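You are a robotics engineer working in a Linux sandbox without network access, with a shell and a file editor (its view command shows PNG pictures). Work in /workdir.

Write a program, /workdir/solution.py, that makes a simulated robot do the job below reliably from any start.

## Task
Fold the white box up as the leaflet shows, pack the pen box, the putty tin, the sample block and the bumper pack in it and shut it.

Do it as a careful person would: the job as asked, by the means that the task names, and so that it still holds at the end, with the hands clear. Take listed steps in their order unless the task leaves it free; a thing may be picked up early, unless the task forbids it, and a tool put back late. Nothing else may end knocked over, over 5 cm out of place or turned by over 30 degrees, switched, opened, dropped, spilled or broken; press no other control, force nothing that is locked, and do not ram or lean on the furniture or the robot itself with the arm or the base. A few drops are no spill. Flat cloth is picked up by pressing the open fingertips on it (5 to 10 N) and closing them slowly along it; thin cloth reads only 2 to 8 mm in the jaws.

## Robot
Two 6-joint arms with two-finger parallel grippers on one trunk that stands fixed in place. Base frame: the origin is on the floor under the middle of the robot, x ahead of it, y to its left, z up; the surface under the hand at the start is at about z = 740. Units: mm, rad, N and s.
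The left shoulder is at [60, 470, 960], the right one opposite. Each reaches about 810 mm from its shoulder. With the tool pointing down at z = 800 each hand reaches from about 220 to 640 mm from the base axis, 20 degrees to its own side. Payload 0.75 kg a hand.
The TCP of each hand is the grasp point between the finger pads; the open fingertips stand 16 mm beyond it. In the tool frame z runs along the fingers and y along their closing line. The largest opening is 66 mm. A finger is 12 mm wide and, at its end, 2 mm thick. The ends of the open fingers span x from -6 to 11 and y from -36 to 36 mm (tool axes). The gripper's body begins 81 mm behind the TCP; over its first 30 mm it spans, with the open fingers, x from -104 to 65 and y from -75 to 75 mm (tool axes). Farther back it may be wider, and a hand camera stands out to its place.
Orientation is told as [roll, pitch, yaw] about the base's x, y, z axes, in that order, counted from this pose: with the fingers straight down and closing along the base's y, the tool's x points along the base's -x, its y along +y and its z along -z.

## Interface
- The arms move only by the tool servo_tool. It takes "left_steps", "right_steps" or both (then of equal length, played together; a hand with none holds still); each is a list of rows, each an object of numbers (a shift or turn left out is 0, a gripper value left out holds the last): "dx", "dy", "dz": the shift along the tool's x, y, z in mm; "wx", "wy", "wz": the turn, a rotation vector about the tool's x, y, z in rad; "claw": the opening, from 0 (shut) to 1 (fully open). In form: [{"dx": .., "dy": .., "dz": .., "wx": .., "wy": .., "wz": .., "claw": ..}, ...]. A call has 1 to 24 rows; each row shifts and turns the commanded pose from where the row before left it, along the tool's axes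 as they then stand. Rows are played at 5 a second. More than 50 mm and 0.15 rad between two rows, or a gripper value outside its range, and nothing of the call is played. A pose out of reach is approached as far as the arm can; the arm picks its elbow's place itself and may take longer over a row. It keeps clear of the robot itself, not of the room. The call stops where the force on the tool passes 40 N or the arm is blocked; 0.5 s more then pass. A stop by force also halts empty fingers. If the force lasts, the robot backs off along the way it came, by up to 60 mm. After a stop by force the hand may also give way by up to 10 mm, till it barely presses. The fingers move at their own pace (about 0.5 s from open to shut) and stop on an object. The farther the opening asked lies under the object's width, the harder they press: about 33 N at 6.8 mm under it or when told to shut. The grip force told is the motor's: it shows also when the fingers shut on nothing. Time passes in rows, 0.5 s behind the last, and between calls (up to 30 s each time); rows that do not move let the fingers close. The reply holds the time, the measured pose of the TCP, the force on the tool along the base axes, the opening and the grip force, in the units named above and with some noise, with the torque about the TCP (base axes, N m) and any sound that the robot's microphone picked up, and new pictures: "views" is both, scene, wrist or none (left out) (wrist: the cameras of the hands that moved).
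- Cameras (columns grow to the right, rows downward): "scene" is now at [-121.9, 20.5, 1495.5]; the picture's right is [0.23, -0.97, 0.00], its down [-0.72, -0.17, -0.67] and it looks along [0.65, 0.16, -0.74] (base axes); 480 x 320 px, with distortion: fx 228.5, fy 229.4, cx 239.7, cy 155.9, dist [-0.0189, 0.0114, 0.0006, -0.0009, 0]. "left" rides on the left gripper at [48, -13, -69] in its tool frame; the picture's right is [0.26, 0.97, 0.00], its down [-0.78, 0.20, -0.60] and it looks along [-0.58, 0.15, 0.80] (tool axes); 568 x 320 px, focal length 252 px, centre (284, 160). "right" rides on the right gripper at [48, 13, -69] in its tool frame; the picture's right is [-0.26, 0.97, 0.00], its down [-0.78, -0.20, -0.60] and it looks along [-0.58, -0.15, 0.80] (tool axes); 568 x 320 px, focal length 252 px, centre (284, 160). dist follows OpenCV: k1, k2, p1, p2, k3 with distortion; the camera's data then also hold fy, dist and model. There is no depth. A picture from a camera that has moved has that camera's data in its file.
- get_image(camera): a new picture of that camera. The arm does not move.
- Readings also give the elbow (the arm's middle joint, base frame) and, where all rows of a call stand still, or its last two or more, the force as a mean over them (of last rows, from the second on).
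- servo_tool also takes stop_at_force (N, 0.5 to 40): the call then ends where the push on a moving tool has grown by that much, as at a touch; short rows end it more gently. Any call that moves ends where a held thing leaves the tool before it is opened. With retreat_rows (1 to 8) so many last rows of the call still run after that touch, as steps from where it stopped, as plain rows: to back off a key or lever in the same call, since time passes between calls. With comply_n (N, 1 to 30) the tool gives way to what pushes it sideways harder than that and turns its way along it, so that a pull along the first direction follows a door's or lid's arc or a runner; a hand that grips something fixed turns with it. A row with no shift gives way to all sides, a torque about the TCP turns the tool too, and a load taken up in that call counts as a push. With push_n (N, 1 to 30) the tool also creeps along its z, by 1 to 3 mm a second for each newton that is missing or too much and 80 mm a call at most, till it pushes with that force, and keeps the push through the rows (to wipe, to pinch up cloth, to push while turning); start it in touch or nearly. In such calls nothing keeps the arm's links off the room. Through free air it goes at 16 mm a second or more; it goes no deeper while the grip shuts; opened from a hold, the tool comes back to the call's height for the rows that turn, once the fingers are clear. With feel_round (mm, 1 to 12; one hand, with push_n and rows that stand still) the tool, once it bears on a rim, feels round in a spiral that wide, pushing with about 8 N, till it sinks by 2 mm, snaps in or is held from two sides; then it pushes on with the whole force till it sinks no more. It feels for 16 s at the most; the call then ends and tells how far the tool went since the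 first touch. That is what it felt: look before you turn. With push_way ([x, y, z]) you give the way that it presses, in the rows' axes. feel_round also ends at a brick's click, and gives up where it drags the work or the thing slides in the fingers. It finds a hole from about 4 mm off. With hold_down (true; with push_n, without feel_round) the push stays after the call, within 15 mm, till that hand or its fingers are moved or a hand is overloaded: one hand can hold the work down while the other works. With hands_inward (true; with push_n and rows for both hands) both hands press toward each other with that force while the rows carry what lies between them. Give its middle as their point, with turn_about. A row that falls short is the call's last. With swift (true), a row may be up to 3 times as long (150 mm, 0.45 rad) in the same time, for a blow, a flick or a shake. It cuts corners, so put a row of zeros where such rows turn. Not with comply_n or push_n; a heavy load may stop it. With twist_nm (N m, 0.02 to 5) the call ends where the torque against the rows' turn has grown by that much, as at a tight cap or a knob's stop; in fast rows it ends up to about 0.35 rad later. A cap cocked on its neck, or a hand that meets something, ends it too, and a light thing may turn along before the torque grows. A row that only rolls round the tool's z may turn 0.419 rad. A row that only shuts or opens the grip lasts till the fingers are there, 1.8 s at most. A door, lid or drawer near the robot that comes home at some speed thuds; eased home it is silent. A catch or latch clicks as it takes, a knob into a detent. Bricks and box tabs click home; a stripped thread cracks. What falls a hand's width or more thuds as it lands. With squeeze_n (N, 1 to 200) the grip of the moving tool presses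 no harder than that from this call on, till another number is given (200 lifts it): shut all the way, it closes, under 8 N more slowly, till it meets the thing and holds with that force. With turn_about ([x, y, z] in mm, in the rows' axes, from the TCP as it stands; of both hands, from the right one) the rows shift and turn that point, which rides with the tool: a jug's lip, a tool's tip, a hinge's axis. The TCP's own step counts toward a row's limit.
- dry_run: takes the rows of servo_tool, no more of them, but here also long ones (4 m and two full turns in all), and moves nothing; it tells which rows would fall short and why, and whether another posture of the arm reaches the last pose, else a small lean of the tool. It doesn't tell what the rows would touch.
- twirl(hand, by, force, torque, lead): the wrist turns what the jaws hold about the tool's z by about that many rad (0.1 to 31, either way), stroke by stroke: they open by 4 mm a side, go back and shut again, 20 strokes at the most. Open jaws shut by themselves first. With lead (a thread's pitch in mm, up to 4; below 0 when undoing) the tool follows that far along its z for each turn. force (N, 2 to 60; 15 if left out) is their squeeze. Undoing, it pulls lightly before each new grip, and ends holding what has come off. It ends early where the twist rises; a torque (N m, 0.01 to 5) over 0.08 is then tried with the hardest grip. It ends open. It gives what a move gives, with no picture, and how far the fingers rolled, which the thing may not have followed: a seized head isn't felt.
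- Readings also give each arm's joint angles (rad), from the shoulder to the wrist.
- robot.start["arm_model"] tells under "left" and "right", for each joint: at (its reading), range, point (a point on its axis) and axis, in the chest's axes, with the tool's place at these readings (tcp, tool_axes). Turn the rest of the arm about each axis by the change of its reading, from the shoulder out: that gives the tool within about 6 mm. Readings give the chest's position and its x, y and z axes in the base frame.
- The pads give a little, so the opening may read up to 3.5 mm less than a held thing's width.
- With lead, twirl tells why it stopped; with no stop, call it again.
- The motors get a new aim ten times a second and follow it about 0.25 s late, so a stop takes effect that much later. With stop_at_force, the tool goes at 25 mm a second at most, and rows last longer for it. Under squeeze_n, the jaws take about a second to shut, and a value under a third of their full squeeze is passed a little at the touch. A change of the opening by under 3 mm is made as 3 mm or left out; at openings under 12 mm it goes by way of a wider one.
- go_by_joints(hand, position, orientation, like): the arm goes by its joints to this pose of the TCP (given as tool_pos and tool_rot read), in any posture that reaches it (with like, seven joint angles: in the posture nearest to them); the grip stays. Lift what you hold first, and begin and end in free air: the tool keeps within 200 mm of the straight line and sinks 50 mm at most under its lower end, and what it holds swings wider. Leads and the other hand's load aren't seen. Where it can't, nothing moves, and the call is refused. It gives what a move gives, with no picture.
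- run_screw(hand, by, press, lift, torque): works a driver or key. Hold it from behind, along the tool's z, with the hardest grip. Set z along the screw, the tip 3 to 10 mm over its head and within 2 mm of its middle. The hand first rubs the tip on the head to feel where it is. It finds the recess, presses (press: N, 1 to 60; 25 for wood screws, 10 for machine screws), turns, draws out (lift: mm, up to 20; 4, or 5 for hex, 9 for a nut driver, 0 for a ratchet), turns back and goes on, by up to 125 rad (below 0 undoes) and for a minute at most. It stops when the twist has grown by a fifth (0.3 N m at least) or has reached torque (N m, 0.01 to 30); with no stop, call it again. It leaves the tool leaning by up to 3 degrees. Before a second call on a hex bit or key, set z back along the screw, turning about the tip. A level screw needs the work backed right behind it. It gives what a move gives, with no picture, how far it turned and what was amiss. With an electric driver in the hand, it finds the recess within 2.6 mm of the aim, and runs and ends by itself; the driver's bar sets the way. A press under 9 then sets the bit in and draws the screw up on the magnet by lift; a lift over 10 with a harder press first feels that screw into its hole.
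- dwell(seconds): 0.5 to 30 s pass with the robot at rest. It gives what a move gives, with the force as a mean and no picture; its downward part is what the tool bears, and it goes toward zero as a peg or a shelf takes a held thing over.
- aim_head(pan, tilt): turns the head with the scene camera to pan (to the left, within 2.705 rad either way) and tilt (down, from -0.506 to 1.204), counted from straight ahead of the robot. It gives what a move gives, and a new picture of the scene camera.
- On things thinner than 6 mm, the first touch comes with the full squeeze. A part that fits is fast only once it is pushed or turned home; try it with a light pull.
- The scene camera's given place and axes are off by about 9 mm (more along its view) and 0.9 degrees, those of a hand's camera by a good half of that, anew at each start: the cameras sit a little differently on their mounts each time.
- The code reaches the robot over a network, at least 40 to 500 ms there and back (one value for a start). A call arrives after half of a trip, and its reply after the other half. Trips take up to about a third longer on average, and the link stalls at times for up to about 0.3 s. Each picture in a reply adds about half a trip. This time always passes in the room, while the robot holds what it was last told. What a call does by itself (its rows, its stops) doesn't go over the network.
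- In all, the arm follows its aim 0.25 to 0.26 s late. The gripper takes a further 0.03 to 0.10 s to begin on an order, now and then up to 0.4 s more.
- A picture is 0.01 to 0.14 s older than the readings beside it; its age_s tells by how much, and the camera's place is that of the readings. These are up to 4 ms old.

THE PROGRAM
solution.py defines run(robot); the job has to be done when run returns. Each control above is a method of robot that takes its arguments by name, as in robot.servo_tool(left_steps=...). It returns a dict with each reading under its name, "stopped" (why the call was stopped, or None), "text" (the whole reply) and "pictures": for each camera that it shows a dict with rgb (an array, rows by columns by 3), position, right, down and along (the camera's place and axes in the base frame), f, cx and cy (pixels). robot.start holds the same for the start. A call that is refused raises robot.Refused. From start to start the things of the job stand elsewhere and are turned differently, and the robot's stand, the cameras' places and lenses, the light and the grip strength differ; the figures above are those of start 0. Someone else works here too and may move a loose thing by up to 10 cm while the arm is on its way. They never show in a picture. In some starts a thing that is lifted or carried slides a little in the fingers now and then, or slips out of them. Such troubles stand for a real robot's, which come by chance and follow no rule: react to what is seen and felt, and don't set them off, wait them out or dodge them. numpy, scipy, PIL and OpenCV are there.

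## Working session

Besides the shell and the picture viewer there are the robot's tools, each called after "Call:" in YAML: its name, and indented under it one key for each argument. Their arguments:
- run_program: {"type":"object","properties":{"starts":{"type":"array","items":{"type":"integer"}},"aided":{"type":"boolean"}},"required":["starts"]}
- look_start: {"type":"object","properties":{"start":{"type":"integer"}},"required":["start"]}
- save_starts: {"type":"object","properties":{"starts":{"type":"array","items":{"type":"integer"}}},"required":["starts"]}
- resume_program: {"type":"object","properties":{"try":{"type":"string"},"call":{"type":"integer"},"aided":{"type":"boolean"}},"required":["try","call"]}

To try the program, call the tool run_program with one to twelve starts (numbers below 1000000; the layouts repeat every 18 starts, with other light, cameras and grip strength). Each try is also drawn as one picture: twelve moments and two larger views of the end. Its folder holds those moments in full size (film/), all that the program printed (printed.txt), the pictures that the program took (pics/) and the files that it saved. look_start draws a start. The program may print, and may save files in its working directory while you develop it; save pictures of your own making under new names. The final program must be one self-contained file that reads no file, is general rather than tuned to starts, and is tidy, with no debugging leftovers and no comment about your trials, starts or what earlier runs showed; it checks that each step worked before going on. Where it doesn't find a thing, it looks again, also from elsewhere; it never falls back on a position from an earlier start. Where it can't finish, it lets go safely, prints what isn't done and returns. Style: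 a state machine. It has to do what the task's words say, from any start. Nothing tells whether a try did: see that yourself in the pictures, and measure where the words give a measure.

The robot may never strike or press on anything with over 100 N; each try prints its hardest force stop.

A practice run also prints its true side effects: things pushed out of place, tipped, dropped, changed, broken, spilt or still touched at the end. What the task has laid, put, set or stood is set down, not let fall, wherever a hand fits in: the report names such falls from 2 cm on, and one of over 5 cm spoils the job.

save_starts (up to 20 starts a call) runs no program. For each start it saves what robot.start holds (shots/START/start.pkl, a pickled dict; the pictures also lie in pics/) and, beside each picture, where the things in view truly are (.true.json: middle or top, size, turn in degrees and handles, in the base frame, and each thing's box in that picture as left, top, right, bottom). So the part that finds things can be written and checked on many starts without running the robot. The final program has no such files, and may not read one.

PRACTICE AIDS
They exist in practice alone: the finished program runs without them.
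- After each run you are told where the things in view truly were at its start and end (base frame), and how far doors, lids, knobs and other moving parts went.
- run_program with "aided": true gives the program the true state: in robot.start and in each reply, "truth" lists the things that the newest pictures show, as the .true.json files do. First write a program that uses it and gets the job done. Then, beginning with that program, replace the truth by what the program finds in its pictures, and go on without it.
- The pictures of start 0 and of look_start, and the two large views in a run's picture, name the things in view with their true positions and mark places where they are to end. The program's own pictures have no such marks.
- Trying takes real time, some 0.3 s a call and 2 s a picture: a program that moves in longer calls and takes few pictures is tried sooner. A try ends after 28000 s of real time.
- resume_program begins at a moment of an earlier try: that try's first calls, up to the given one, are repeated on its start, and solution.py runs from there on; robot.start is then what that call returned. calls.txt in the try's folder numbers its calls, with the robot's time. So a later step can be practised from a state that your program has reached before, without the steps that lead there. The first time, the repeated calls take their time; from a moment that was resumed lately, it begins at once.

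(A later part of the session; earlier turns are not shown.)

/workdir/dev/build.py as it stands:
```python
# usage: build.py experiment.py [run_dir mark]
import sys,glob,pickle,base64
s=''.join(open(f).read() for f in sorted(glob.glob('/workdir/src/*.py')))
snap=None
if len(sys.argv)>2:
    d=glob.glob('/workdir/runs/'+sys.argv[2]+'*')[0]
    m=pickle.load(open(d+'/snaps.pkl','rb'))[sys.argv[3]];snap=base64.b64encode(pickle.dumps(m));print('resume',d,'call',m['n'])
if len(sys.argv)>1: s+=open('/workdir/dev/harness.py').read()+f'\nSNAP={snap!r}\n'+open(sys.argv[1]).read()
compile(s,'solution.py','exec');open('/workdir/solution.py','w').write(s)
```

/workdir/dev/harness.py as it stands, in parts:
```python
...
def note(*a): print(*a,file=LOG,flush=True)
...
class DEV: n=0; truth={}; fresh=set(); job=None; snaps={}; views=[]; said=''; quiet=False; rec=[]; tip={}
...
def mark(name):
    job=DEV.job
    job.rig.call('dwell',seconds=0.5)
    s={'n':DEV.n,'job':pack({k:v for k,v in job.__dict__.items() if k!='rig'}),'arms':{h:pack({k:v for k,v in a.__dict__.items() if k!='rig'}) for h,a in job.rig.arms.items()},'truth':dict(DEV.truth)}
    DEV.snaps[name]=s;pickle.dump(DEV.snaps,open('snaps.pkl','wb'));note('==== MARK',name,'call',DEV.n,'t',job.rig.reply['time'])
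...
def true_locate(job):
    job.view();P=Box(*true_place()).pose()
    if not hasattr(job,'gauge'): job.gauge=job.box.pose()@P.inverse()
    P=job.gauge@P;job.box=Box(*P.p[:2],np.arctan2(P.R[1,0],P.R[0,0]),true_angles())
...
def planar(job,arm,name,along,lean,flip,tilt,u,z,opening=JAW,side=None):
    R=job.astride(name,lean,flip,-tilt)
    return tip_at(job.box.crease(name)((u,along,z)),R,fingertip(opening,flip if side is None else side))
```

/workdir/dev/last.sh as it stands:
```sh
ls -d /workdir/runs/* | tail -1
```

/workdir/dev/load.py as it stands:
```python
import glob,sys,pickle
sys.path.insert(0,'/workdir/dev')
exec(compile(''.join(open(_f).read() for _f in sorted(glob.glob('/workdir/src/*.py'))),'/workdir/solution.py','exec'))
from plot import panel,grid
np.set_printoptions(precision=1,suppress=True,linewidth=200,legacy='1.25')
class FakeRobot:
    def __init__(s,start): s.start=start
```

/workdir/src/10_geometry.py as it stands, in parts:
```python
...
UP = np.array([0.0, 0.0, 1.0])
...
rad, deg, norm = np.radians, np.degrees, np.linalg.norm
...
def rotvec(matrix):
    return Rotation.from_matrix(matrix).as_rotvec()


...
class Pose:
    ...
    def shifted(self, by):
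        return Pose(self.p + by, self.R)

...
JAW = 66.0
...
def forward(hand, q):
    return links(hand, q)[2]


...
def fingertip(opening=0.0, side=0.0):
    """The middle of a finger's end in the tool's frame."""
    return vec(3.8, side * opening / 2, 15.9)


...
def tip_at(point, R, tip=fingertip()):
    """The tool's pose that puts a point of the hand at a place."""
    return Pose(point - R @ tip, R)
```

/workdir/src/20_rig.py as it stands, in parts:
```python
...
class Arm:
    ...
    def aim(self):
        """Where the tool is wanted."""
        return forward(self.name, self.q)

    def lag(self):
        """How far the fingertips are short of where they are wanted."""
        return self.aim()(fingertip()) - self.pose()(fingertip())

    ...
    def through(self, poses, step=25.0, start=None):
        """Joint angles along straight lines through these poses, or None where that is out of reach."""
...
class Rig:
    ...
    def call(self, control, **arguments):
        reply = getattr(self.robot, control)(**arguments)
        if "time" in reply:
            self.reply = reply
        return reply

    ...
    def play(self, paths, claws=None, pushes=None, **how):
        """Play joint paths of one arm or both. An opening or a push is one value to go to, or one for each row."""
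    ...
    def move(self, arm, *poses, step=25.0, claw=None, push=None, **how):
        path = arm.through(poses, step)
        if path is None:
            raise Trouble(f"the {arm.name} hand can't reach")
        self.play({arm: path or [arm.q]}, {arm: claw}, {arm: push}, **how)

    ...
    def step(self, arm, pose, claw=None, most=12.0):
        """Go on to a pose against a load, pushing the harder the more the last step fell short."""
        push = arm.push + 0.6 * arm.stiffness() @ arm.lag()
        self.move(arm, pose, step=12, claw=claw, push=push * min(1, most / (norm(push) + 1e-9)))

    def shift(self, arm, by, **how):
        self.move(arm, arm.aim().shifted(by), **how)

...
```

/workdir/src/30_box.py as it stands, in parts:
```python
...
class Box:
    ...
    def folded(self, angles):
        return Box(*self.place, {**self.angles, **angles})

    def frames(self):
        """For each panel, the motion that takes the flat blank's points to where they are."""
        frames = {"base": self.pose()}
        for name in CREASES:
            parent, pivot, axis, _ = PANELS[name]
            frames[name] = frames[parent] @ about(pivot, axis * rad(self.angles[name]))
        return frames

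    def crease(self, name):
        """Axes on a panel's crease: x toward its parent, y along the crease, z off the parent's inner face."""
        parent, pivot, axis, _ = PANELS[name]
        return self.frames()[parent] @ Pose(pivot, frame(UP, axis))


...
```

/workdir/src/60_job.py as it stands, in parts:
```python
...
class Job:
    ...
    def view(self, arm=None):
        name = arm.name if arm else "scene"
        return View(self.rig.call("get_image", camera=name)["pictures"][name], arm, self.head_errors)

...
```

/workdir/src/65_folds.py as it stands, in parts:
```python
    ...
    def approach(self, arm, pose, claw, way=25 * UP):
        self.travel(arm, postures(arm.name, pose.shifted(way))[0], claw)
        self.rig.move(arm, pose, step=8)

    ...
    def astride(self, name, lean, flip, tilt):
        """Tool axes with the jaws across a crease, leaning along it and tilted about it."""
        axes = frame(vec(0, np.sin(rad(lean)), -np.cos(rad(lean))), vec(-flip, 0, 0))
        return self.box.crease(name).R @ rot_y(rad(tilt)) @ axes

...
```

```bash
cd /workdir/dev && python3 - <<'EOF'
from show import *
np.set_printoptions(precision=1,suppress=True,linewidth=200)
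for r in ('055','056','054'):
    for x in pickle.load(open(f'../runs/{r}_start3/rec.pkl','rb')):
        if x[1]=='right' and (r!='054' or x[0]%3==0) and (r!='056' or x[0]%3==0):
            a,b=forward('right',x[2]),forward('right',x[3]);print(r,x[0],'dp',b.p-a.p,'dw',deg(rotvec(b.R@a.R.T)),'F',x[4],'T',x[5]*10)
EOF
```

```text
055 136 dp [ -8.2  -7.7 -18.1] dw [-1.3  2.4 -0.3] F [-1.1 -1.9 -3.4] T [-0.4 -0.5 -0.3]
055 137 dp [ -5.7 -11.3 -20.8] dw [-1.4  2.4 -0.8] F [-1.5 -1.9 -2.9] T [-0.5 -0.6 -0.3]
055 138 dp [-0.5 -0.6 -3.7] dw [-0.6  0.4 -0.5] F [ 0.2  1.2 -0.2] T [-0.1 -2.4 -2.1]
055 139 dp [  7.5 -10.1  -2.2] dw [-0.6 -0.1 -1.9] F [ 4.1 -3.7  3.1] T [-0.4  0.2  1.2]
055 140 dp [ -2.8 -11.2 -12.9] dw [-0.7  1.9 -1.2] F [-1.2 -3.5  1.3] T [ 1.5 -1.  -1. ]
055 141 dp [ -3.4 -12.5 -13.4] dw [-0.8  1.9 -1.1] F [-1.8 -3.9  1.5] T [1.4 1.9 1.6]
055 142 dp [  0.5 -13.5  -5.5] dw [-0.8  1.  -1. ] F [-1.6 -6.3  4.8] T [0.6 2.1 1.2]
055 143 dp [  1.5 -17.3  -6.7] dw [-1.2  1.1 -1.2] F [-4.  -7.9  5.5] T [-0.3  2.3  0.8]
055 144 dp [  3.1 -21.5  -7.8] dw [-2.1  1.5 -1.6] F [ -4.9 -10.5   5.1] T [-1.2  2.6  0.6]
055 145 dp [  5.  -24.6  -8.1] dw [-2.5  1.9 -2.3] F [ -5.6 -13.4   5.5] T [-1.5  2.6  0.3]
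055 146 dp [  7.1 -28.   -6.4] dw [ 1.5  2.  -3. ] F [ -5.3 -14.5   5.4] T [-1.9  1.  -0.1]
055 148 dp [  1.8 -21.  -17.5] dw [ 1.2  2.1 -1.3] F [ 3.3 -2.5 -1. ] T [-3.1  0.8  0.9]
055 149 dp [ -3.5 -17.4 -22.7] dw [ 1.9  2.7 -0.8] F [-0.6 -0.8 -3.6] T [ 0.2 -2.8  1.1]
055 150 dp [ -4.   -7.  -16.5] dw [ 3.1  2.1 -0.2] F [ 3.8  3.4 -1.6] T [ 0.   0.4 -0.1]
055 151 dp [ -2.6 -16.3 -20. ] dw [ 2.4  2.4 -0.8] F [-0.6 -1.  -3.6] T [ 0.  -0.3  0. ]
056 156 dp [ -6.   -7.8 -11.5] dw [ 3.5  2.2 -0.5] F [-2.3 -1.1  2.4] T [-0.1  0.7  0.5]
056 159 dp [  0.3 -15.1  -7.3] dw [ 3.3  1.7 -1.2] F [-3.9 -5.8  3.7] T [-0.1  0.   0.5]
056 162 dp [  1.4 -13.2  -3.2] dw [ 3.6  1.4 -1.2] F [-2.8 -6.3  5.6] T [0.1 0.5 0.5]
056 165 dp [ 5.9 -7.3  7.3] dw [ 4.6  0.2 -1.8] F [-12.9  -9.7  33.9] T [-35.5   5.3 -11. ]
056 171 dp [  3.5 -11.   -9.9] dw [ 3.5  1.4 -1.5] F [ 1.3 -2.9  1.2] T [-3.1  0.   1.3]
056 174 dp [ -4.4 -12.2 -15.6] dw [ 3.   2.7 -0.9] F [-0.4 -2.  -0.8] T [-0.4  0.4  0.6]
056 177 dp [ -4.7 -11.5 -14.1] dw [ 3.   2.5 -0.5] F [-1.3 -2.2  0.1] T [ 0.3 -0.3  0.3]
056 180 dp [ -2.  -10.1  -6.6] dw [ 3.4  1.8 -0.6] F [-2.9 -3.6  2.5] T [0.1 0.  0. ]
054 138 dp [-1.  -0.3 -3.7] dw [-0.5  0.3 -0.2] F [1.3 0.2 0.7] T [-0.1  1.3  1. ]
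054 141 dp [ -2.5  -8.4 -10.4] dw [-1.1  1.3 -0.5] F [-1.4 -4.2 -1.7] T [1.4 2.2 0.8]
054 144 dp [-0.6 -4.4 -8.9] dw [-0.1  0.8 -0.9] F [-1.  -4.1  0.4] T [ 3.2  1.5 -0.8]
054 147 dp [ -4.4   3.9 -14.4] dw [-0.9  0.7  0.9] F [ 7.3 10.3 -1.8] T [ 2.   2.  -1.7]
054 150 dp [ -5.4  -9.5 -20.7] dw [-2.3  1.9 -0.7] F [-0.2 -0.7 -1.6] T [ 0.4  0.  -0.3]
054 156 dp [-1.4  1.2 -2.8] dw [-0.1  0.3  0.2] F [ 1.2 -0.1  1.5] T [ 0.   0.  -0.1]
054 159 dp [ -4.4 -10.3 -14.6] dw [-1.2  1.7 -0.7] F [-0.2 -1.9 -0.2] T [0.3 0.  0.3]
```

```bash
cd /workdir && cat > solution.py <<'EOF'
def run(robot):
    print(robot.start['text']); print(list(robot.start))
EOF
```

```text
(no output)
```

Call:
resume_program:
  try: "055_start3"
  call: 146

```text
start 3: the program ran to its end; ended at 348 s after 0 calls; force stops 0; side effects: kit box is still touched; kit box inner is still touched; picture: runs/057_start3/film.png
truly, at the start (base frame, mm): white box middle [463.0, -21.0, 741.0], turned 3.0 degrees; pen box middle [423.0, 545.0, 750.0], turned 126.0 degrees; white box inside top [463.0, -20.0, 743.0], turned 3.0 degrees; putty tin middle [298.0, 387.0, 750.0], turned 30.0 degrees; sample block middle [692.0, -318.0, 749.0], turned 151.0 degrees; bumper pack middle [443.0, -331.0, 750.0], turned -142.0 degrees; white box left front ear middle [354.0, -150.0, 741.0], turned to -0.0 degrees (shut 90.0, open 0.0); white box left side middle [347.0, -28.0, 741.0], turned to 0.0 degrees (shut 90.0, open 0.0); white box front wall middle [470.0, -142.0, 741.0], turned to -0.0 degrees (shut 90.0, open 0.0); white box wall top middle [471.0, -170.0, 741.0], turned to -0.0 degrees (shut 90.0, open 0.0); white box inner wall middle [473.0, -198.0, 741.0], turned to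 0.0 degrees (shut 90.0, open 0.0); white box left lid wing middle [343.0, 213.0, 741.0], turned to 0.0 degrees (shut 90.0, open 0.0); white box left back ear middle [340.0, 93.0, 741.0], turned to 0.0 degrees (shut 90.0, open 0.0); white box lid middle [449.0, 216.0, 741.0], turned to 0.0 degrees (shut 90.0, open 0.0); white box back wall middle [456.0, 100.0, 741.0], turned to -0.0 degrees (shut 90.0, open 0.0); white box right front ear middle [586.0, -137.0, 741.0], turned to -0.0 degrees (shut 90.0, open 0.0)
truly, at the end (base frame, mm): white box middle [420.0, -43.0, 741.0], turned 2.0 degrees; pen box middle [423.0, 545.0, 750.0], turned 126.0 degrees; white box inside top [420.0, -41.0, 743.0], turned 2.0 degrees; putty tin middle [298.0, 387.0, 750.0], turned 30.0 degrees; sample block middle [692.0, -318.0, 749.0], turned 151.0 degrees; bumper pack middle [443.0, -331.0, 750.0], turned -142.0 degrees; white box inner wall middle [424.0, -177.0, 766.0], turned to 117.9 degrees (shut 90.0, open 0.0); white box front wall middle [424.0, -164.0, 744.0], turned to 6.8 degrees (shut 90.0, open 0.0); white box wall top middle [425.0, -191.0, 748.0], turned to 11.3 degrees (shut 90.0, open 0.0); white box back wall middle [417.0, 79.0, 741.0], turned to 0.0 degrees (shut 90.0, open 0.0); white box right front ear middle [499.0, -142.0, 775.0], turned to 73.7 degrees (shut 90.0, open 0.0); white box left front ear middle [346.0, -147.0, 776.0], turned to 71.4 degrees (shut 90.0, open 0.0); white box left side middle [318.0, -46.0, 764.0], turned to 64.3 degrees (shut 90.0, open 0.0); white box right back ear middle [518.0, 81.0, 764.0], turned to 0.0 degrees (shut 90.0, open 0.0); white box right side middle [522.0, -40.0, 764.0], turned to 66.1 degrees (shut 90.0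, open 0.0); white box lid middle [414.0, 194.0, 741.0], turned to -0.0 degrees (shut 90.0, open 0.0)
truly, parts that move: white box left front ear turns from 90 (shut) to 0 (open) degrees: -0 at the start, -0 to 71.4 on the way, 71.4 at the end; white box left side turns from 90 (shut) to 0 (open) degrees: 0 at the start, 0 to 64.3 on the way, 64.3 at the end; white box front wall turns from 90 (shut) to 0 (open) degrees: -0 at the start, -0 to 31.3 on the way, 6.8 at the end; white box wall top turns from 90 (shut) to 0 (open) degrees: -0 at the start, -0 to 14.7 on the way, 11.3 at the end; white box inner wall turns from 90 (shut) to 0 (open) degrees: 0 at the start, 0 to 117.9 on the way, 117.9 at the end; white box left lid wing turns from 90 (shut) to 0 (open) degrees: 0 at the start, 0 to 0 on the way, 0 at the end; white box left back ear turns from 90 (shut) to 0 (open) degrees: 0 at the start, 0 to 0 on the way, 0 at the end; white box lid turns from 90 (shut) to 0 (open) degrees: 0 at the start, 0 to 0 on the way, -0 at the end
time: 347.8
left_tool_pos: [410.3, 26.3, 763.4]
left_tool_rot: [0.012, -0.541, -1.25]
left_ft_force: [0.4, -0.4, 24.7]
left_wrist_torque: [-0.02, 0.01, 0.25]
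left_opening: 65.8
left_grasp_force: 0.0
left_joint angles: [0.833, 0.754, 0.0, 1.564, 0.572, 0.374, -0.904]
left_elbow: [227.0, 286.0, 1138.0]
right_tool_pos: [425.0, -160.2, 777.4]
right_tool_rot: [-0.803, -0.164, 0.274]
right_ft_force: [-4.8, -15.7, 4.0]
right_wrist_torque: [-0.16, 0.14, -0.02]
right_opening: 2.0
right_grasp_force: 25.0
right_joint angles: [0.967, 0.99, 0.0, 1.147, -0.677, 1.518, 0.983]
right_elbow: [221.1, -236.9, 1074.9]
right joints allow a turn about the tool's z of: [1.92, -4.014]
chest position: [-0.3, -0.1, 960.1]
chest axes: [[1.0, 0.0, 0.0005], [0.0, 1.0, 0.0002], [-0.0005, -0.0002, 1.0]]
head pan, tilt: [0.0, 0.852]
['stopped', 'text', 'time', 'left_tool_pos', 'left_tool_rot', 'left_ft_force', 'left_wrist_torque', 'left_opening', 'left_grasp_force', 'left_joint angles', 'left_elbow', 'right_tool_pos', 'right_tool_rot', 'right_ft_force', 'right_wrist_torque', 'right_opening', 'right_grasp_force', 'right_joint angles', 'right_elbow', "right joints allow a turn about the tool's z of", 'chest position', 'chest axes', 'head pan, tilt', 'pictures', 'arm_model']
```

```bash
cd /workdir
cat > dev/e.py <<'EOF'
def experiment(job):
    rig,L,R=job.rig,job.left,job.right
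    C=job.box.crease('front');inward=C.R[:,0];flip=-1
    def at(lean,front,rim,inner,r,tilt,opening,side,off=-1.5):
        F=job.box.folded({'front':front,'rim':rim,'inner':inner}).frames()['inner']
        return tip_at(F((0,-152.3-r,off)),job.astride('front',lean,flip,-tilt),fingertip(opening,side))
    DEV.quiet=True
    rig.move(R,R.aim().shifted(8*UP),push=1.5*inward+1.5*UP)
    rig.move(R,at(0,15,7,6,30,42,66,flip,-6),at(0,30,8,6,22,42,66,flip),step=10)
    O=np.linspace(66,0,9)[1:]
    rig.play({R:R.through([at(0,30,8,6,22,45,max(o,3),flip) for o in O]+[at(0,30,8,6,22,45,3,flip)]*2)},{R:list(O/JAW)+[0,0]},squeeze_n=200)
    DEV.tip['right']=fingertip()
    for f,a,i in [(24,14,20),(18,14,40),(14,14,60),(12,14,80),(12,14,95),(20,5,65)]:
        rig.step(R,at(-np.interp(f+a+i,(50,130),(0,15)),f,a,i,22,90-f-a-i,0,0,0),most=3)
    rig.play({R:[R.q]*3},{R:0.3},{R:0*UP});rig.shift(R,-32*R.aim().R[:,2]);DEV.quiet=False
    rig.move(R,at(-10,15,2,55,52,20,0,0,-14),claw=0.0);rig.move(R,at(-10,15,2,55,30,20,0,0,-12))
    for f,i,t in [(14,70,20),(14,88,15),(12,105,10),(10,122,5),(8,134,0)]:
        rig.step(R,at(-10,f,10,i,30,t,0,0,-2.5),most=5);note('   ',f,i,R.push@C.R)
    rig.call('dwell',seconds=7)
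    rig.move(R,at(-10,10,5,110,30,10,0,0,-4),at(-10,10,2,75,34,20,0,0,-6),push=0*UP,step=10)
    P=lambda u,z,t,o: planar(job,R,'front',0,-10,flip,t,u,z,o)
    rig.move(R,P(-75,30,35,0),P(-66,2,35,0));true_locate(job);job.view(L);C=job.box.crease('front')
    mark('hem')
    DEV.tip['right']=fingertip()
    for u,z,t in [(-50,2,35),(-43,14,35),(-34,24,35),(-27,30,35),(-22,34,30),(-18,36,30),(-14,38,30),(-11,39,30),(-8,40,30),(-5,40,30)]:
        rig.step(R,P(u,z,t,0),0.0,10);note('   ',u,z,t,R.push@C.R)
        if u in(-18,-11,-5): job.view(L)
    mark('up')
EOF
python3 dev/build.py dev/e.py 050 wedged
```

```text
resume /workdir/runs/050_start3 call 135
```

Call:
resume_program:
  try: "050_start3"
  call: 135
  aided: true

```text
start 3: the program ran to its end; ended at 389 s after 38 calls; force stops 0; side effects: kit box is still touched; kit box front is still touched; picture: runs/058_start3/film.png
truly, at the start (base frame, mm): white box middle [463.0, -21.0, 741.0], turned 3.0 degrees; pen box middle [423.0, 545.0, 750.0], turned 126.0 degrees; white box inside top [463.0, -20.0, 743.0], turned 3.0 degrees; putty tin middle [298.0, 387.0, 750.0], turned 30.0 degrees; sample block middle [692.0, -318.0, 749.0], turned 151.0 degrees; bumper pack middle [443.0, -331.0, 750.0], turned -142.0 degrees; white box left front ear middle [354.0, -150.0, 741.0], turned to -0.0 degrees (shut 90.0, open 0.0); white box left side middle [347.0, -28.0, 741.0], turned to 0.0 degrees (shut 90.0, open 0.0); white box front wall middle [470.0, -142.0, 741.0], turned to -0.0 degrees (shut 90.0, open 0.0); white box wall top middle [471.0, -170.0, 741.0], turned to -0.0 degrees (shut 90.0, open 0.0); white box inner wall middle [473.0, -198.0, 741.0], turned to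 0.0 degrees (shut 90.0, open 0.0); white box left lid wing middle [343.0, 213.0, 741.0], turned to 0.0 degrees (shut 90.0, open 0.0); white box left back ear middle [340.0, 93.0, 741.0], turned to 0.0 degrees (shut 90.0, open 0.0); white box lid middle [449.0, 216.0, 741.0], turned to 0.0 degrees (shut 90.0, open 0.0); white box back wall middle [456.0, 100.0, 741.0], turned to -0.0 degrees (shut 90.0, open 0.0); white box right front ear middle [586.0, -137.0, 741.0], turned to -0.0 degrees (shut 90.0, open 0.0)
truly, at the end (base frame, mm): white box middle [421.0, -41.0, 741.0], turned 2.0 degrees; pen box middle [423.0, 545.0, 750.0], turned 126.0 degrees; white box inside top [421.0, -39.0, 743.0], turned 2.0 degrees; putty tin middle [298.0, 387.0, 750.0], turned 30.0 degrees; sample block middle [692.0, -318.0, 749.0], turned 151.0 degrees; bumper pack middle [443.0, -331.0, 750.0], turned -142.0 degrees; white box wall top middle [425.0, -144.0, 794.0], turned to 0.6 degrees (shut 90.0, open 0.0); white box front wall middle [425.0, -140.0, 766.0], turned to 83.3 degrees (shut 90.0, open 0.0); white box inner wall middle [424.0, -122.0, 808.0], turned to 69.7 degrees (shut 90.0, open 0.0); white box back wall middle [417.0, 80.0, 741.0], turned to 0.0 degrees (shut 90.0, open 0.0); white box left front ear middle [349.0, -134.0, 776.0], turned to 95.0 degrees (shut 90.0, open 0.0); white box right front ear middle [500.0, -129.0, 776.0], turned to 94.6 degrees (shut 90.0, open 0.0); white box left side middle [319.0, -45.0, 764.0], turned to 64.3 degrees (shut 90.0, open 0.0); white box right back ear middle [519.0, 84.0, 764.0], turned to 0.0 degrees (shut 90.0, open 0.0); white box right side middle [523.0, -37.0, 764.0], turned to 64.8 degrees (shut 90.0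, open 0.0); white box lid middle [412.0, 196.0, 741.0], turned to -0.0 degrees (shut 90.0, open 0.0)
truly, parts that move: white box left front ear turns from 90 (shut) to 0 (open) degrees: -0 at the start, -0 to 95 on the way, 95 at the end; white box left side turns from 90 (shut) to 0 (open) degrees: 0 at the start, 0 to 64.3 on the way, 64.3 at the end; white box front wall turns from 90 (shut) to 0 (open) degrees: -0 at the start, -0 to 83.3 on the way, 83.3 at the end; white box wall top turns from 90 (shut) to 0 (open) degrees: -0 at the start, -0 to 14.4 on the way, 0.6 at the end; white box inner wall turns from 90 (shut) to 0 (open) degrees: 0 at the start, 0 to 133 on the way, 69.7 at the end; white box left lid wing turns from 90 (shut) to 0 (open) degrees: 0 at the start, 0 to 0 on the way, 0 at the end; white box left back ear turns from 90 (shut) to 0 (open) degrees: 0 at the start, 0 to 0 on the way, 0 at the end; white box lid turns from 90 (shut) to 0 (open) degrees: 0 at the start, 0 to 0 on the way, -0 at the end
```

```bash
cd /workdir && cat $(dev/last.sh)/log.txt; cd dev; python3 show.py - 2 1
```

```text
147 R4 [ 0.3 -180.2 59.8] e[ 0.3 -0.5 0. ] F[ 4 2 -2] o0.0 g19   [420 -43 741 y2 t0] s-=64 s+=66 fe-=71 fe+=74 front=15 inner=48
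148 R1 [ -1.6 -171.7 38.8] e[-1.6 -0.6 -0.7] F[-4 -3 3] o0.0 g20   [420 -43 741 y2 t0] s-=64 s+=66 fe-=71 fe+=74 front=14 inner=50
149 R2 [ 0.3 -152.8 44.3] e[ 0.3 -2.2 -0.4] F[-5 -4 2] o0.0 g20   [420 -43 741 y2 t0] s-=64 s+=66 fe-=71 fe+=74 front=15 rim=4 inner=70
    14 70 [ 0.7 -1.  -0.6]
150 R2 [ 3. -144.2 44. ] e[ 3. -2.9 0.6] F[-3 -5 2] o0.0 g20   [420 -43 741 y2 t0] s-=64 s+=66 fe-=71 fe+=74 front=19 rim=6 inner=76
    14 88 [ 1.5 -1.4 -1. ]
151 R2 [ 3.7 -139. 38.4] e[ 3.7 -4.3 0.2] F[-3 -6 4] o0.0 g20   [420 -43 741 y2 t0] s-=64 s+=66 fe-=71 fe+=74 front=18 rim=8 inner=92
    12 105 [ 2.1 -0.9 -1.3]
152 R2 [ 3.7 -132.4 32.8] e[ 3.7 -3.4 1.5] F[-3 -7 4] o0.0 g20   [420 -43 741 y2 t0] s-=64 s+=66 fe-=74 fe+=74 front=16 rim=10 inner=114
    10 122 [ 2.9 -0.2 -1.4]
153 R2 [ 3.4 -129.6 25.7] e[ 3.4 -3.4 0.5] F[-3 -8 4] o0.0 g19   [420 -43 741 y2 t0] s-=64 s+=66 fe-=80 fe+=80 front=13 rim=10 inner=131
    8 134 [ 3.9  0.1 -2.5]
154 dwell   [420 -43 741 y2 t0] s-=64 s+=66 fe-=80 fe+=80 front=13 rim=9 inner=133
155 R10 [ 1.5 -159.7 43.8] e[ 1.5 -0.5 0.2] F[ 3 2 -1] o0.0 g20   [420 -43 741 y2 t0] s-=64 s+=66 fe-=72 fe+=74 front=12 rim=2 inner=79
156 R5 [ 0.5 -162.5 2.3] e[ 0.5 -0. 0.3] F[-2 -1 2] o0.0 g20   
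==== MARK hem call 159 t 373.3
160 R2 [ -0.3 -150.3 0.6] e[-0.3 -3.8 -1.4] F[-4 -5 4] o0.0 g20   [420 -43 741 y2 t0] s-=64 s+=66 fe-=72 fe+=74 front=11 inner=79
    -50 2 35 [-0.4  0.5  0.3]
161 R2 [ 1. -146.5 10.9] e[ 1. -7. -3.1] F[-3 -7 -1] o0.0 g20   [420 -42 741 y2 t0] s-=64 s+=66 fe-=71 fe+=74 front=22 inner=79
    -43 14 35 [ 1.5 -0.9 -0.6]
162 R2 [ 2.4 -140.5 21.7] e[ 2.4 -10. -2.3] F[ -6 -12 3] o0.0 g20   [421 -42 741 y2 t0] s-=64 s+=66 fe-=71 fe+=74 front=34 inner=79
    -34 24 35 [ 3.8 -1.9 -0.6]
163 R2 [ 5.9 -122.3 35.5] e[5.9 1.2 5.5] F[-1 -8 3] o0.0 g20   [422 -41 741 y2 t0] s-=64 s+=66 fe-=73 fe+=74 front=58 inner=78
    -27 30 35 [ 8.3 -4.5 -2.8]
164 R2 [ 6. -118.4 38. ] e[6. 0.1 4. ] F[ 2 -5 1] o0.0 g19   [422 -41 741 y2 t0] s-=64 s+=65 fe-=78 fe+=77 front=65 inner=76
    -22 34 30 [ 7.5 -2.9 -4.5]
165 R1 [ 4.7 -114.4 38.9] e[4.7 0.1 2.9] F[ 0 -5 3] o0.0 g20   [422 -41 741 y2 t0] s-=64 s+=65 fe-=81 fe+=80 front=69 inner=74
    -18 36 30 [ 6.6 -1.1 -5. ]
166 get_image   [422 -41 741 y2 t0] s-=64 s+=65 fe-=81 fe+=81 front=70 inner=74
167 R1 [ -1.6 -108.1 36.8] e[-1.6 2.4 -1.2] F[ 0 -6 3] o0.0 g19   [422 -41 741 y2 t0] s-=64 s+=65 fe-=86 fe+=85 front=75 inner=73
    -14 38 30 [ 5.7  0.6 -5. ]
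168 R1 [ -2.8 -106.8 37. ] e[-2.8 0.7 -2. ] F[ 0 -4 -2] o0.0 g20   [422 -41 741 y2 t0] s-=64 s+=65 fe-=88 fe+=87 front=77 inner=72
    -11 39 30 [ 4.   1.6 -3.1]
170 R1 [ -4.2 -102.1 38.7] e[-4.2 2.4 -1.3] F[ 1 -2 -4] o0.0 g20   [421 -41 741 y2 t0] s-=64 s+=65 fe-=93 fe+=92 front=81 inner=70
    -8 40 30 [ 3.8  1.3 -2.3]
171 R1 [ -3.7 -101.5 37.6] e[-3.7 0. -2.4] F[-3 -6 3] o0.0 g20   [421 -41 741 y2 t0] s-=64 s+=65 fe-=95 fe+=94 front=83 inner=70
    -5 40 30 [ 3.6  0.4 -2.1]
173 dwell   [421 -41 741 y2 t0] s-=64 s+=65 fe-=95 fe+=95 front=83 inner=70
==== MARK up call 173 t 388.4
```

```bash
cd /workdir && cat > dev/e.py <<'EOF'
def experiment(job):
    rig,L,R=job.rig,job.left,job.right
    flip=-1
    P=lambda u,z,t,o: planar(job,R,'front',0,-10,flip,t,u,z,o)
    rig.move(R,P(-25,30,30,0),P(-50,28,30,0),P(-65,50,30,0),push=0*UP,step=10);true_locate(job)
    C=job.box.crease('front');inward=C.R[:,0]
    def at(front,rim,inner,r,tilt,opening,off=-2.5,lean=-10):
        F=job.box.folded({'front':front,'rim':rim,'inner':inner}).frames()['inner']
        return tip_at(F((0,-152.3-r,off)),job.astride('front',lean,flip,-tilt),fingertip(opening,-flip)-(0,1.5*flip,0))
    f0=job.box.angles['front']
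    rig.move(R,at(f0,0,79,28,20,45,-16),claw=45/JAW,step=8);rig.move(R,at(f0,0,79,28,20,45,-4),push=2*inward-2*UP)
    for f,a,b,r,t,o in [(56,2,87,28,20,45),(64,4,95,28,20,45),(70,6,102,28,20,45),(75,8,110,28,20,42),(79,10,120,28,15,37),(82,12,130,30,10,32),(85,20,135,32,5,26),(87,35,130,34,0,20)]:
        DEV.tip['right']=fingertip(o,-flip);rig.step(R,at(f,a,b,r,t,o),o/JAW,14);note('   ',f,a,b,R.push@C.R)
        if a in(6,10,20): job.view(L)
    mark('over')
    for o in (15,11,7,0,0):
        rig.move(R,tip_at(C((max(o,10)/2-2,0,20)),R.aim().R),claw=o/JAW,push=-5*UP)
    job.view(L)
    mark('squeezed')
EOF
python3 dev/build.py dev/e.py 058 up
```

```text
resume /workdir/runs/058_start3 call 173
```

Call:
resume_program:
  try: "058_start3"
  call: 173
  aided: true

```text
start 3: the program ran to its end; ended at 407 s after 15 calls; force stops 1, the hardest at 46 N; side effects: kit box is still touched; kit box roll is still touched; kit box inner is still touched; picture: runs/059_start3/film.png
truly, at the start (base frame, mm): white box middle [463.0, -21.0, 741.0], turned 3.0 degrees; pen box middle [423.0, 545.0, 750.0], turned 126.0 degrees; white box inside top [463.0, -20.0, 743.0], turned 3.0 degrees; putty tin middle [298.0, 387.0, 750.0], turned 30.0 degrees; sample block middle [692.0, -318.0, 749.0], turned 151.0 degrees; bumper pack middle [443.0, -331.0, 750.0], turned -142.0 degrees; white box left front ear middle [354.0, -150.0, 741.0], turned to -0.0 degrees (shut 90.0, open 0.0); white box left side middle [347.0, -28.0, 741.0], turned to 0.0 degrees (shut 90.0, open 0.0); white box front wall middle [470.0, -142.0, 741.0], turned to -0.0 degrees (shut 90.0, open 0.0); white box wall top middle [471.0, -170.0, 741.0], turned to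 -0.0 degrees (shut 90.0, open 0.0); white box inner wall middle [473.0, -198.0, 741.0], turned to 0.0 degrees (shut 90.0, open 0.0); white box left lid wing middle [343.0, 213.0, 741.0], turned to 0.0 degrees (shut 90.0, open 0.0); white box left back ear middle [340.0, 93.0, 741.0], turned to 0.0 degrees (shut 90.0, open 0.0); white box lid middle [449.0, 216.0, 741.0], turned to 0.0 degrees (shut 90.0, open 0.0); white box back wall middle [456.0, 100.0, 741.0], turned to -0.0 degrees (shut 90.0, open 0.0); white box right front ear middle [586.0, -137.0, 741.0], turned to -0.0 degrees (shut 90.0, open 0.0)
truly, at the end (base frame, mm): white box middle [422.0, -41.0, 741.0], turned 2.0 degrees; pen box middle [423.0, 545.0, 750.0], turned 126.0 degrees; white box inside top [422.0, -39.0, 743.0], turned 2.0 degrees; putty tin middle [298.0, 387.0, 750.0], turned 30.0 degrees; sample block middle [692.0, -318.0, 749.0], turned 151.0 degrees; bumper pack middle [443.0, -331.0, 750.0], turned -142.0 degrees; white box wall top middle [425.0, -131.0, 794.0], turned to 3.3 degrees (shut 90.0, open 0.0); white box inner wall middle [424.0, -106.0, 795.0], turned to 85.6 degrees (shut 90.0, open 0.0); white box front wall middle [425.0, -134.0, 766.0], turned to 96.6 degrees (shut 90.0, open 0.0); white box back wall middle [417.0, 80.0, 742.0], turned to 0.0 degrees (shut 90.0, open 0.0); white box right front ear middle [502.0, -109.0, 769.0], turned to 139.1 degrees (shut 90.0, open 0.0); white box left front ear middle [347.0, -115.0, 769.0], turned to 139.6 degrees (shut 90.0, open 0.0); white box left back ear middle [321.0, 76.0, 765.0], turned to 0.0 degrees (shut 90.0, open 0.0); white box left side middle [325.0, -45.0, 766.0], turned to 78.7 degrees (shut 90.0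, open 0.0); white box right back ear middle [513.0, 84.0, 766.0], turned to 0.0 degrees (shut 90.0, open 0.0); white box right side middle [518.0, -37.0, 766.0], turned to 78.8 degrees (shut 90.0, open 0.0)
truly, parts that move: white box left front ear turns from 90 (shut) to 0 (open) degrees: -0 at the start, -0 to 140.5 on the way, 139.6 at the end; white box left side turns from 90 (shut) to 0 (open) degrees: 0 at the start, 0 to 79.2 on the way, 78.7 at the end; white box front wall turns from 90 (shut) to 0 (open) degrees: -0 at the start, -0 to 97 on the way, 96.6 at the end; white box wall top turns from 90 (shut) to 0 (open) degrees: -0 at the start, -0 to 14.4 on the way, 3.3 at the end; white box inner wall turns from 90 (shut) to 0 (open) degrees: 0 at the start, 0 to 133 on the way, 85.6 at the end; white box left lid wing turns from 90 (shut) to 0 (open) degrees: 0 at the start, 0 to 0 on the way, 0 at the end; white box left back ear turns from 90 (shut) to 0 (open) degrees: 0 at the start, 0 to 0 on the way, 0 at the end; white box lid turns from 90 (shut) to 0 (open) degrees: 0 at the start, 0 to 0 on the way, -0 at the end
```

```bash
cd /workdir && cat $(dev/last.sh)/log.txt; cd dev; python3 show.py - 2 1
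```

```text
174 R9 [ -1.2 -160.4 49.2] e[-1.2 1.1 -0.8] F[ 3 1 -3] o0.0 g20   [421 -41 741 y2 t0] s-=64 s+=65 fe-=72 fe+=74 front=45 inner=70
176 R6 [ -1. -155.6 62.6] e[-1. 0.1 -1. ] F[ 0 0 -2] o45.1 g0   
177 R1 [ -2.4 -142.6 55.8] e[-2.4 3.1 -1. ] F[-2 -3 1] o45.1 g0   [421 -41 741 y2 t0] s-=64 s+=65 fe-=72 fe+=74 front=45 inner=80
178 R2 [ -2.7 -106.8 62.9] e[-2.7 0.6 -1. ] F[-4 -4 2] o45.0 g0   [421 -41 741 y2 t0] s-=64 s+=65 fe-=78 fe+=77 front=56 rim=2 inner=88
    56 2 87 [ 0.8  0.3 -0.8]
179 R2 [ -1.8 -91.8 63.8] e[-1.6 4.1 3.4] F[-6 -4 7] o45.2 g0   [421 -41 741 y2 t0] s-=64 s+=65 fe-=92 fe+=92 front=69 rim=2 inner=88
    64 4 95 [ 1.2 -0.7 -1.1]
180 R1 [ -2.2 -80.9 61.4] e[-1.9 7.5 5.6] F[-7 -3 11] o45.7 g1   [421 -41 741 y2 t0] s-=66 s+=66 fe-=108 fe+=108 front=80 rim=2 inner=87
    70 6 102 [ 1.4 -2.2 -3.7]
181 get_image   [421 -41 741 y2 t0] s-=66 s+=66 fe-=109 fe+=109 front=80 rim=2 inner=87
182 R1 [ -1.7 -71.4 58.4] e[-1.5 12.3 8.3] F[-8 -1 14] o43.1 g4   [421 -41 741 y2 t0] s-=71 s+=71 fe-=124 fe+=124 front=89 rim=2 inner=86
    75 8 110 [ 0.9 -3.5 -7. ]
183 R2 [ -1.7 -66.6 55.8] e[-1.6 15.3 12.1] F[-9 2 19] o38.9 g5   [421 -41 741 y2 t0] s-=75 s+=75 fe-=134 fe+=133 front=94 rim=2 inner=86
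    79 10 120 [ -1.2  -4.  -10.3]
184 get_image   [421 -41 741 y2 t0] s-=75 s+=76 fe-=134 fe+=134 front=94 rim=2 inner=86
185 R2 [ -1.5 -63.9 53.9] e[-1.3 17.3 17.4] F[-12 1 27] o33.7 g4   [421 -41 741 y2 t0] s-=78 s+=79 fe-=140 fe+=139 front=97 rim=2 inner=86
    82 12 130 [ -2.2  -4.6 -13.1]
186 R2 [ -1.8 -64.1 53.3] e[-1.6 18.3 23.9] F[-16 -4 33] o28.1 g6   [421 -41 741 y2 t0] s-=79 s+=79 fe-=140 fe+=140 front=97 rim=4 inner=85
    85 20 135 [ -1.1  -4.7 -13.2]
188 R2 [ -0. -65.4 53.9] e[ 0.1 18.7 30. ] F[-2 -3 10] o29.8 g3 stopped in row 2 (right hand): the force on the tool passed its limit at 46 N (the re  [422 -41 741 y2 t0] s-=79 s+=79 fe-=140 fe+=140 front=97 rim=4 inner=85
~~~~~~~~^^^^^
  File "solution.py", line 1103, in experiment
    DEV.tip['right']=fingertip(o,-flip);rig.step(R,at(f,a,b,r,t,o),o/JAW,14);note('   ',f,a,b,R.push@C.R)
                                        ~~~~~~~~^^^^^^^^^^^^^^^^^^^^^^^^^^^^
  File "solution.py", line 348, in step
    self.move(arm, pose, step=12, claw=claw, push=push * min(1, most / (norm(push) + 1e-9)))
    ~~~~~~~~~^^^^^^^^^^^^^^^^^^^^^^^^^^^^^^^^^^^^^^^^^^^^^^^^^^^^^^^^^^^^^^^^^^^^^^^^^^^^^^^
  File "solution.py", line 328, in move
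    self.play({arm: path or [arm.q]}, {arm: claw}, {arm: push}, **how)
    ~~~~~~~~~^^^^^^^^^^^^^^^^^^^^^^^^^^^^^^^^^^^^^^^^^^^^^^^^^^^^^^^^^
  File "solution.py", line 322, in play
    raise Stopped(stopped)
<run_path>.Stopped: stopped in row 2 (right hand): the force on the tool passed its limit at 46 N (the readings are from after the stop); the commanded pose is now the measured one
```

```bash
cd /workdir
cat > dev/e.py <<'EOF'
def experiment(job):
    rig,L,R=job.rig,job.left,job.right
    flip=-1
    C=job.box.crease('front');inward=C.R[:,0]
    def at(front,rim,inner,r,tilt,opening,off=-2.5,lean=-10):
        F=job.box.folded({'front':front,'rim':rim,'inner':inner}).frames()['inner']
        return tip_at(F((0,-152.3-r,off)),job.astride('front',lean,flip,-tilt),fingertip(opening,-flip)-(0,1.5*flip,0))
    job.approach(R,at(45,0,51,22,20,45,-12),45/JAW,35*UP);rig.move(R,at(45,0,51,22,20,45,-4),push=1*inward)
    for f,a,b,r,t,o in [(58,2,54,23,20,45),(68,3,56,25,20,45),(75,3,58,27,20,45),(80,4,60,30,20,45),(81,5,68,32,20,45),(81,6,76,33,20,45),(81,8,86,33,20,45),(82,10,96,33,20,45),(83,12,108,33,15,40),(84,14,118,33,10,34),(85,20,128,33,5,27),(87,35,128,34,0,20)]:
        DEV.tip['right']=fingertip(o,-flip)
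        for k in range(3):
            rig.step(R,at(f,a,b,r,t,o),o/JAW,14)
            if abs(R.lag()@inward)<2.5: break
        note('   ',f,a,b,R.push@C.R)
        if a in(5,10,20): job.view(L)
    mark('over')
    for o in (15,11,7,0,0):
        rig.move(R,tip_at(C((max(o,10)/2-2,0,20)),R.aim().R),claw=o/JAW,push=-5*UP)
    job.view(L)
    mark('squeezed')
EOF
python3 dev/build.py dev/e.py 054 creased
```

```text
resume /workdir/runs/054_start3 call 154
```

Call:
resume_program:
  try: "054_start3"
  call: 154
  aided: true

```text
start 3: the program ran to its end; ended at 399 s after 28 calls; force stops 1, the hardest at 40 N; side effects: kit box is still touched; kit box roll is still touched; kit box inner is still touched; picture: runs/060_start3/film.png
truly, at the start (base frame, mm): white box middle [463.0, -21.0, 741.0], turned 3.0 degrees; pen box middle [423.0, 545.0, 750.0], turned 126.0 degrees; white box inside top [463.0, -20.0, 743.0], turned 3.0 degrees; putty tin middle [298.0, 387.0, 750.0], turned 30.0 degrees; sample block middle [692.0, -318.0, 749.0], turned 151.0 degrees; bumper pack middle [443.0, -331.0, 750.0], turned -142.0 degrees; white box left front ear middle [354.0, -150.0, 741.0], turned to -0.0 degrees (shut 90.0, open 0.0); white box left side middle [347.0, -28.0, 741.0], turned to 0.0 degrees (shut 90.0, open 0.0); white box front wall middle [470.0, -142.0, 741.0], turned to -0.0 degrees (shut 90.0, open 0.0); white box wall top middle [471.0, -170.0, 741.0], turned to -0.0 degrees (shut 90.0, open 0.0); white box inner wall middle [473.0, -198.0, 741.0], turned to 0.0 degrees (shut 90.0, open 0.0); white box left lid wing middle [343.0, 213.0, 741.0], turned to 0.0 degrees (shut 90.0, open 0.0); white box left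 back ear middle [340.0, 93.0, 741.0], turned to 0.0 degrees (shut 90.0, open 0.0); white box lid middle [449.0, 216.0, 741.0], turned to 0.0 degrees (shut 90.0, open 0.0); white box back wall middle [456.0, 100.0, 741.0], turned to -0.0 degrees (shut 90.0, open 0.0); white box right front ear middle [586.0, -137.0, 741.0], turned to -0.0 degrees (shut 90.0, open 0.0)
truly, at the end (base frame, mm): white box middle [419.0, -42.0, 741.0], turned 1.0 degrees; pen box middle [423.0, 545.0, 750.0], turned 126.0 degrees; white box inside top [419.0, -41.0, 743.0], turned 1.0 degrees; putty tin middle [298.0, 387.0, 750.0], turned 30.0 degrees; sample block middle [692.0, -318.0, 749.0], turned 151.0 degrees; bumper pack middle [443.0, -331.0, 750.0], turned -142.0 degrees; white box inner wall middle [420.0, -107.0, 797.0], turned to 73.0 degrees (shut 90.0, open 0.0); white box wall top middle [421.0, -132.0, 794.0], turned to 7.9 degrees (shut 90.0, open 0.0); white box front wall middle [421.0, -136.0, 766.0], turned to 97.6 degrees (shut 90.0, open 0.0); white box back wall middle [416.0, 79.0, 741.0], turned to 0.0 degrees (shut 90.0, open 0.0); white box right front ear middle [497.0, -116.0, 771.0], turned to 128.3 degrees (shut 90.0, open 0.0); white box left front ear middle [345.0, -119.0, 771.0], turned to 127.9 degrees (shut 90.0, open 0.0); white box left back ear middle [318.0, 76.0, 765.0], turned to 0.0 degrees (shut 90.0, open 0.0); white box left side middle [321.0, -45.0, 765.0], turned to 73.9 degrees (shut 90.0, open 0.0); white box right back ear middle [514.0, 81.0, 765.0], turned to 0.0 degrees (shut 90.0, open 0.0); white box right side middle [517.0, -40.0, 765.0], turned to 74.6 degrees (shut 90.0, open 0.0)
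truly, parts that move: white box left front ear turns from 90 (shut) to 0 (open) degrees: -0 at the start, -0 to 128 on the way, 127.9 at the end; white box left side turns from 90 (shut) to 0 (open) degrees: 0 at the start, 0 to 75.2 on the way, 73.9 at the end; white box front wall turns from 90 (shut) to 0 (open) degrees: -0 at the start, -0 to 98.5 on the way, 97.6 at the end; white box wall top turns from 90 (shut) to 0 (open) degrees: -0 at the start, -0 to 14 on the way, 7.9 at the end; white box inner wall turns from 90 (shut) to 0 (open) degrees: 0 at the start, 0 to 89.6 on the way, 73 at the end; white box left lid wing turns from 90 (shut) to 0 (open) degrees: 0 at the start, 0 to 0 on the way, 0 at the end; white box left back ear turns from 90 (shut) to 0 (open) degrees: 0 at the start, 0 to 0 on the way, 0 at the end; white box lid turns from 90 (shut) to 0 (open) degrees: 0 at the start, 0 to 0 on the way, 0 at the end
```

```bash
cd /workdir && cat $(dev/last.sh)/log.txt; cd dev; python3 show.py - 2 1
```

```text
155 R15 [ -2.3 -167.7 88.1] e[-2.3 0.5 -1.2] F[1 0 2] o45.0 g0   [419 -43 741 y1 t0] s-=64 s+=63 fe-=72 fe+=74 front=46 inner=51
156 R5 [ -0.4 -167.9 54.7] e[-0.4 0.2 0.3] F[1 1 2] o45.0 g0   
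157 R1 [ -0.9 -158.5 52.5] e[-0.9 1.7 -1. ] F[-3 -2 1] o45.0 g0   
158 R2 [ -0.5 -121.2 68.1] e[-0.5 -1. -0.8] F[-3 -3 1] o44.9 g0   [419 -43 741 y1 t0] s-=64 s+=63 fe-=73 fe+=74 front=58 inner=51
    58 2 54 [-0.1  0.8  1.5]
159 R2 [ -0.5 -106.5 72.9] e[-0.5 -1.1 0.2] F[-2 -3 1] o44.8 g0   [419 -43 741 y1 t0] s-=64 s+=63 fe-=79 fe+=79 front=69 inner=51
    68 3 56 [0.3 0.5 1.6]
160 R1 [ 0.3 -95.3 74. ] e[ 0.4 -1. 0.1] F[-3 -4 2] o44.8 g0   [419 -43 741 y1 t0] s-=64 s+=63 fe-=83 fe+=82 front=76 rim=2 inner=53
    75 3 58 [ 1.3 -0.5  0.5]
161 R1 [ 0.8 -84.9 74.7] e[ 0.8 -0.6 0.7] F[-3 -4 2] o44.8 g0   [419 -43 741 y1 t0] s-=64 s+=63 fe-=87 fe+=88 front=82 rim=2 inner=55
    80 4 60 [ 1.8 -0.8  0.1]
162 R1 [ 1.3 -77.9 72.4] e[1.2 0.6 1.4] F[-3 -3 3] o44.8 g0   [419 -43 741 y1 t0] s-=64 s+=63 fe-=94 fe+=95 front=86 rim=2 inner=56
    81 5 68 [ 2.2 -1.  -0.5]
163 get_image   [419 -43 741 y1 t0] s-=64 s+=63 fe-=95 fe+=95 front=86 rim=2 inner=56
164 R1 [ 1.1 -72.7 70. ] e[1. 2.4 3.2] F[-4 -4 5] o45.0 g0   [419 -43 741 y1 t0] s-=65 s+=64 fe-=101 fe+=102 front=90 rim=3 inner=58
    81 6 76 [ 2.  -0.8 -1. ]
165 R1 [ 1.4 -66.8 67. ] e[1.4 6.3 6.7] F[-4 -2 8] o45.5 g1   [419 -43 741 y1 t0] s-=67 s+=66 fe-=110 fe+=111 front=94 rim=3 inner=61
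166 R1 [ 1.6 -67.1 65.9] e[1.7 6.1 5.5] F[ 2 3 10] o46.0 g3   [419 -43 741 y1 t0] s-=67 s+=66 fe-=110 fe+=111 front=94 rim=3 inner=62
167 R1 [ 1.3 -68.2 65.1] e[1.3 5. 4.8] F[ 1 4 12] o46.2 g3   [419 -43 741 y1 t0] s-=67 s+=66 fe-=109 fe+=110 front=93 rim=4 inner=65
    81 8 86 [-0.6 -0.3 -6.6]
168 R1 [ 1.1 -65.4 63.8] e[ 1.1 6.2 10.7] F[-2 3 19] o47.0 g5   [419 -43 741 y1 t0] s-=69 s+=67 fe-=114 fe+=115 front=95 rim=4 inner=66
169 R1 [ 1. -64.3 61.9] e[1. 7.3 8.8] F[-3 4 20] o47.3 g5   [419 -43 741 y1 t0] s-=70 s+=68 fe-=116 fe+=118 front=96 rim=4 inner=67
170 R1 [ 1. -64.1 61.4] e[1. 7.5 8.3] F[-3 3 18] o47.0 g6   [419 -43 741 y1 t0] s-=70 s+=69 fe-=117 fe+=118 front=96 rim=4 inner=68
    82 10 96 [  0.   -2.8 -13.7]
172 R2 [ 0.9 -60.9 59.6] e[ 0.9 11.3 14.6] F[-9 -3 24] o41.5 g4   [419 -43 741 y1 t0] s-=72 s+=71 fe-=122 fe+=124 front=98 rim=7 inner=68
173 R1 [ 1.1 -60.4 58.9] e[ 1.2 11.8 14.1] F[-7 -2 21] o41.0 g3   [419 -43 741 y1 t0] s-=73 s+=72 fe-=123 fe+=125 front=98 rim=8 inner=68
174 R1 [ 1.5 -60.3 59. ] e[ 1.7 11.8 14.2] F[-7 -1 19] o41.0 g2   
    83 12 108 [  0.4  -3.7 -13.5]
175 R2 [ 1.5 -59.6 59. ] e[ 1.6 14.6 20.5] F[-12 -5 29] o34.8 g2   [419 -43 741 y1 t0] s-=73 s+=73 fe-=124 fe+=126 front=98 rim=9 inner=69
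176 R1 [ 1.7 -60.3 57.9] e[ 1.9 13.8 19.5] F[-11 -5 26] o34.6 g1   [419 -43 741 y1 t0] s-=74 s+=73 fe-=125 fe+=127 front=98 rim=10 inner=69
177 R1 [ 1.7 -59.7 57.5] e[ 1.9 14.5 19.1] F[-10 -3 23] o34.3 g0   [419 -43 741 y1 t0] s-=74 s+=74 fe-=126 fe+=127 front=98 rim=10 inner=69
    84 14 118 [  1.4  -4.2 -13.3]
178 R2 [ 1.6 -60. 57.5] e[ 1.8 18.8 26.4] F[-14 -7 34] o28.3 g2   [419 -43 741 y1 t0] s-=74 s+=74 fe-=127 fe+=128 front=98 rim=10 inner=70
179 R1 [ 1.6 -60.8 56.5] e[ 1.8 17.9 25.5] F[-14 -6 32] o28.3 g2   [419 -43 741 y1 t0] s-=75 s+=74 fe-=127 fe+=129 front=98 rim=11 inner=70
180 R1 [ 2.2 -60.6 56.5] e[ 2.4 18.1 25.6] F[-13 -6 31] o28.3 g3   [419 -43 741 y1 t0] s-=75 s+=75 fe-=128 fe+=129 front=98 rim=11 inner=71
    85 20 128 [  1.7  -4.3 -13.2]
182 R2 [ 4.6 -62.2 58. ] e[ 4.7 20.9 33.4] F[0 2 5] o33.7 g2 stopped in row 2 (right hand): the force on the tool passed its limit at 40 N (the re  [419 -43 742 y1 t0] s-=75 s+=75 fe-=126 fe+=127 front=96 rim=9 inner=74
(most recent call last):
  File "solution.py", line 1083, in run
    try: experiment(job)
         ~~~~~~~~~~^^^^^
  File "solution.py", line 1102, in experiment
    rig.step(R,at(f,a,b,r,t,o),o/JAW,14)
    ~~~~~~~~^^^^^^^^^^^^^^^^^^^^^^^^^^^^
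  File "solution.py", line 348, in step
    self.move(arm, pose, step=12, claw=claw, push=push * min(1, most / (norm(push) + 1e-9)))
    ~~~~~~~~~^^^^^^^^^^^^^^^^^^^^^^^^^^^^^^^^^^^^^^^^^^^^^^^^^^^^^^^^^^^^^^^^^^^^^^^^^^^^^^^
  File "solution.py", line 328, in move
    self.play({arm: path or [arm.q]}, {arm: claw}, {arm: push}, **how)
    ~~~~~~~~~^^^^^^^^^^^^^^^^^^^^^^^^^^^^^^^^^^^^^^^^^^^^^^^^^^^^^^^^^
  File "solution.py", line 322, in play
    raise Stopped(stopped)
<run_path>.Stopped: stopped in row 2 (right hand): the force on the tool passed its limit at 40 N (the readings are from after the stop); the commanded pose is now the measured one
```

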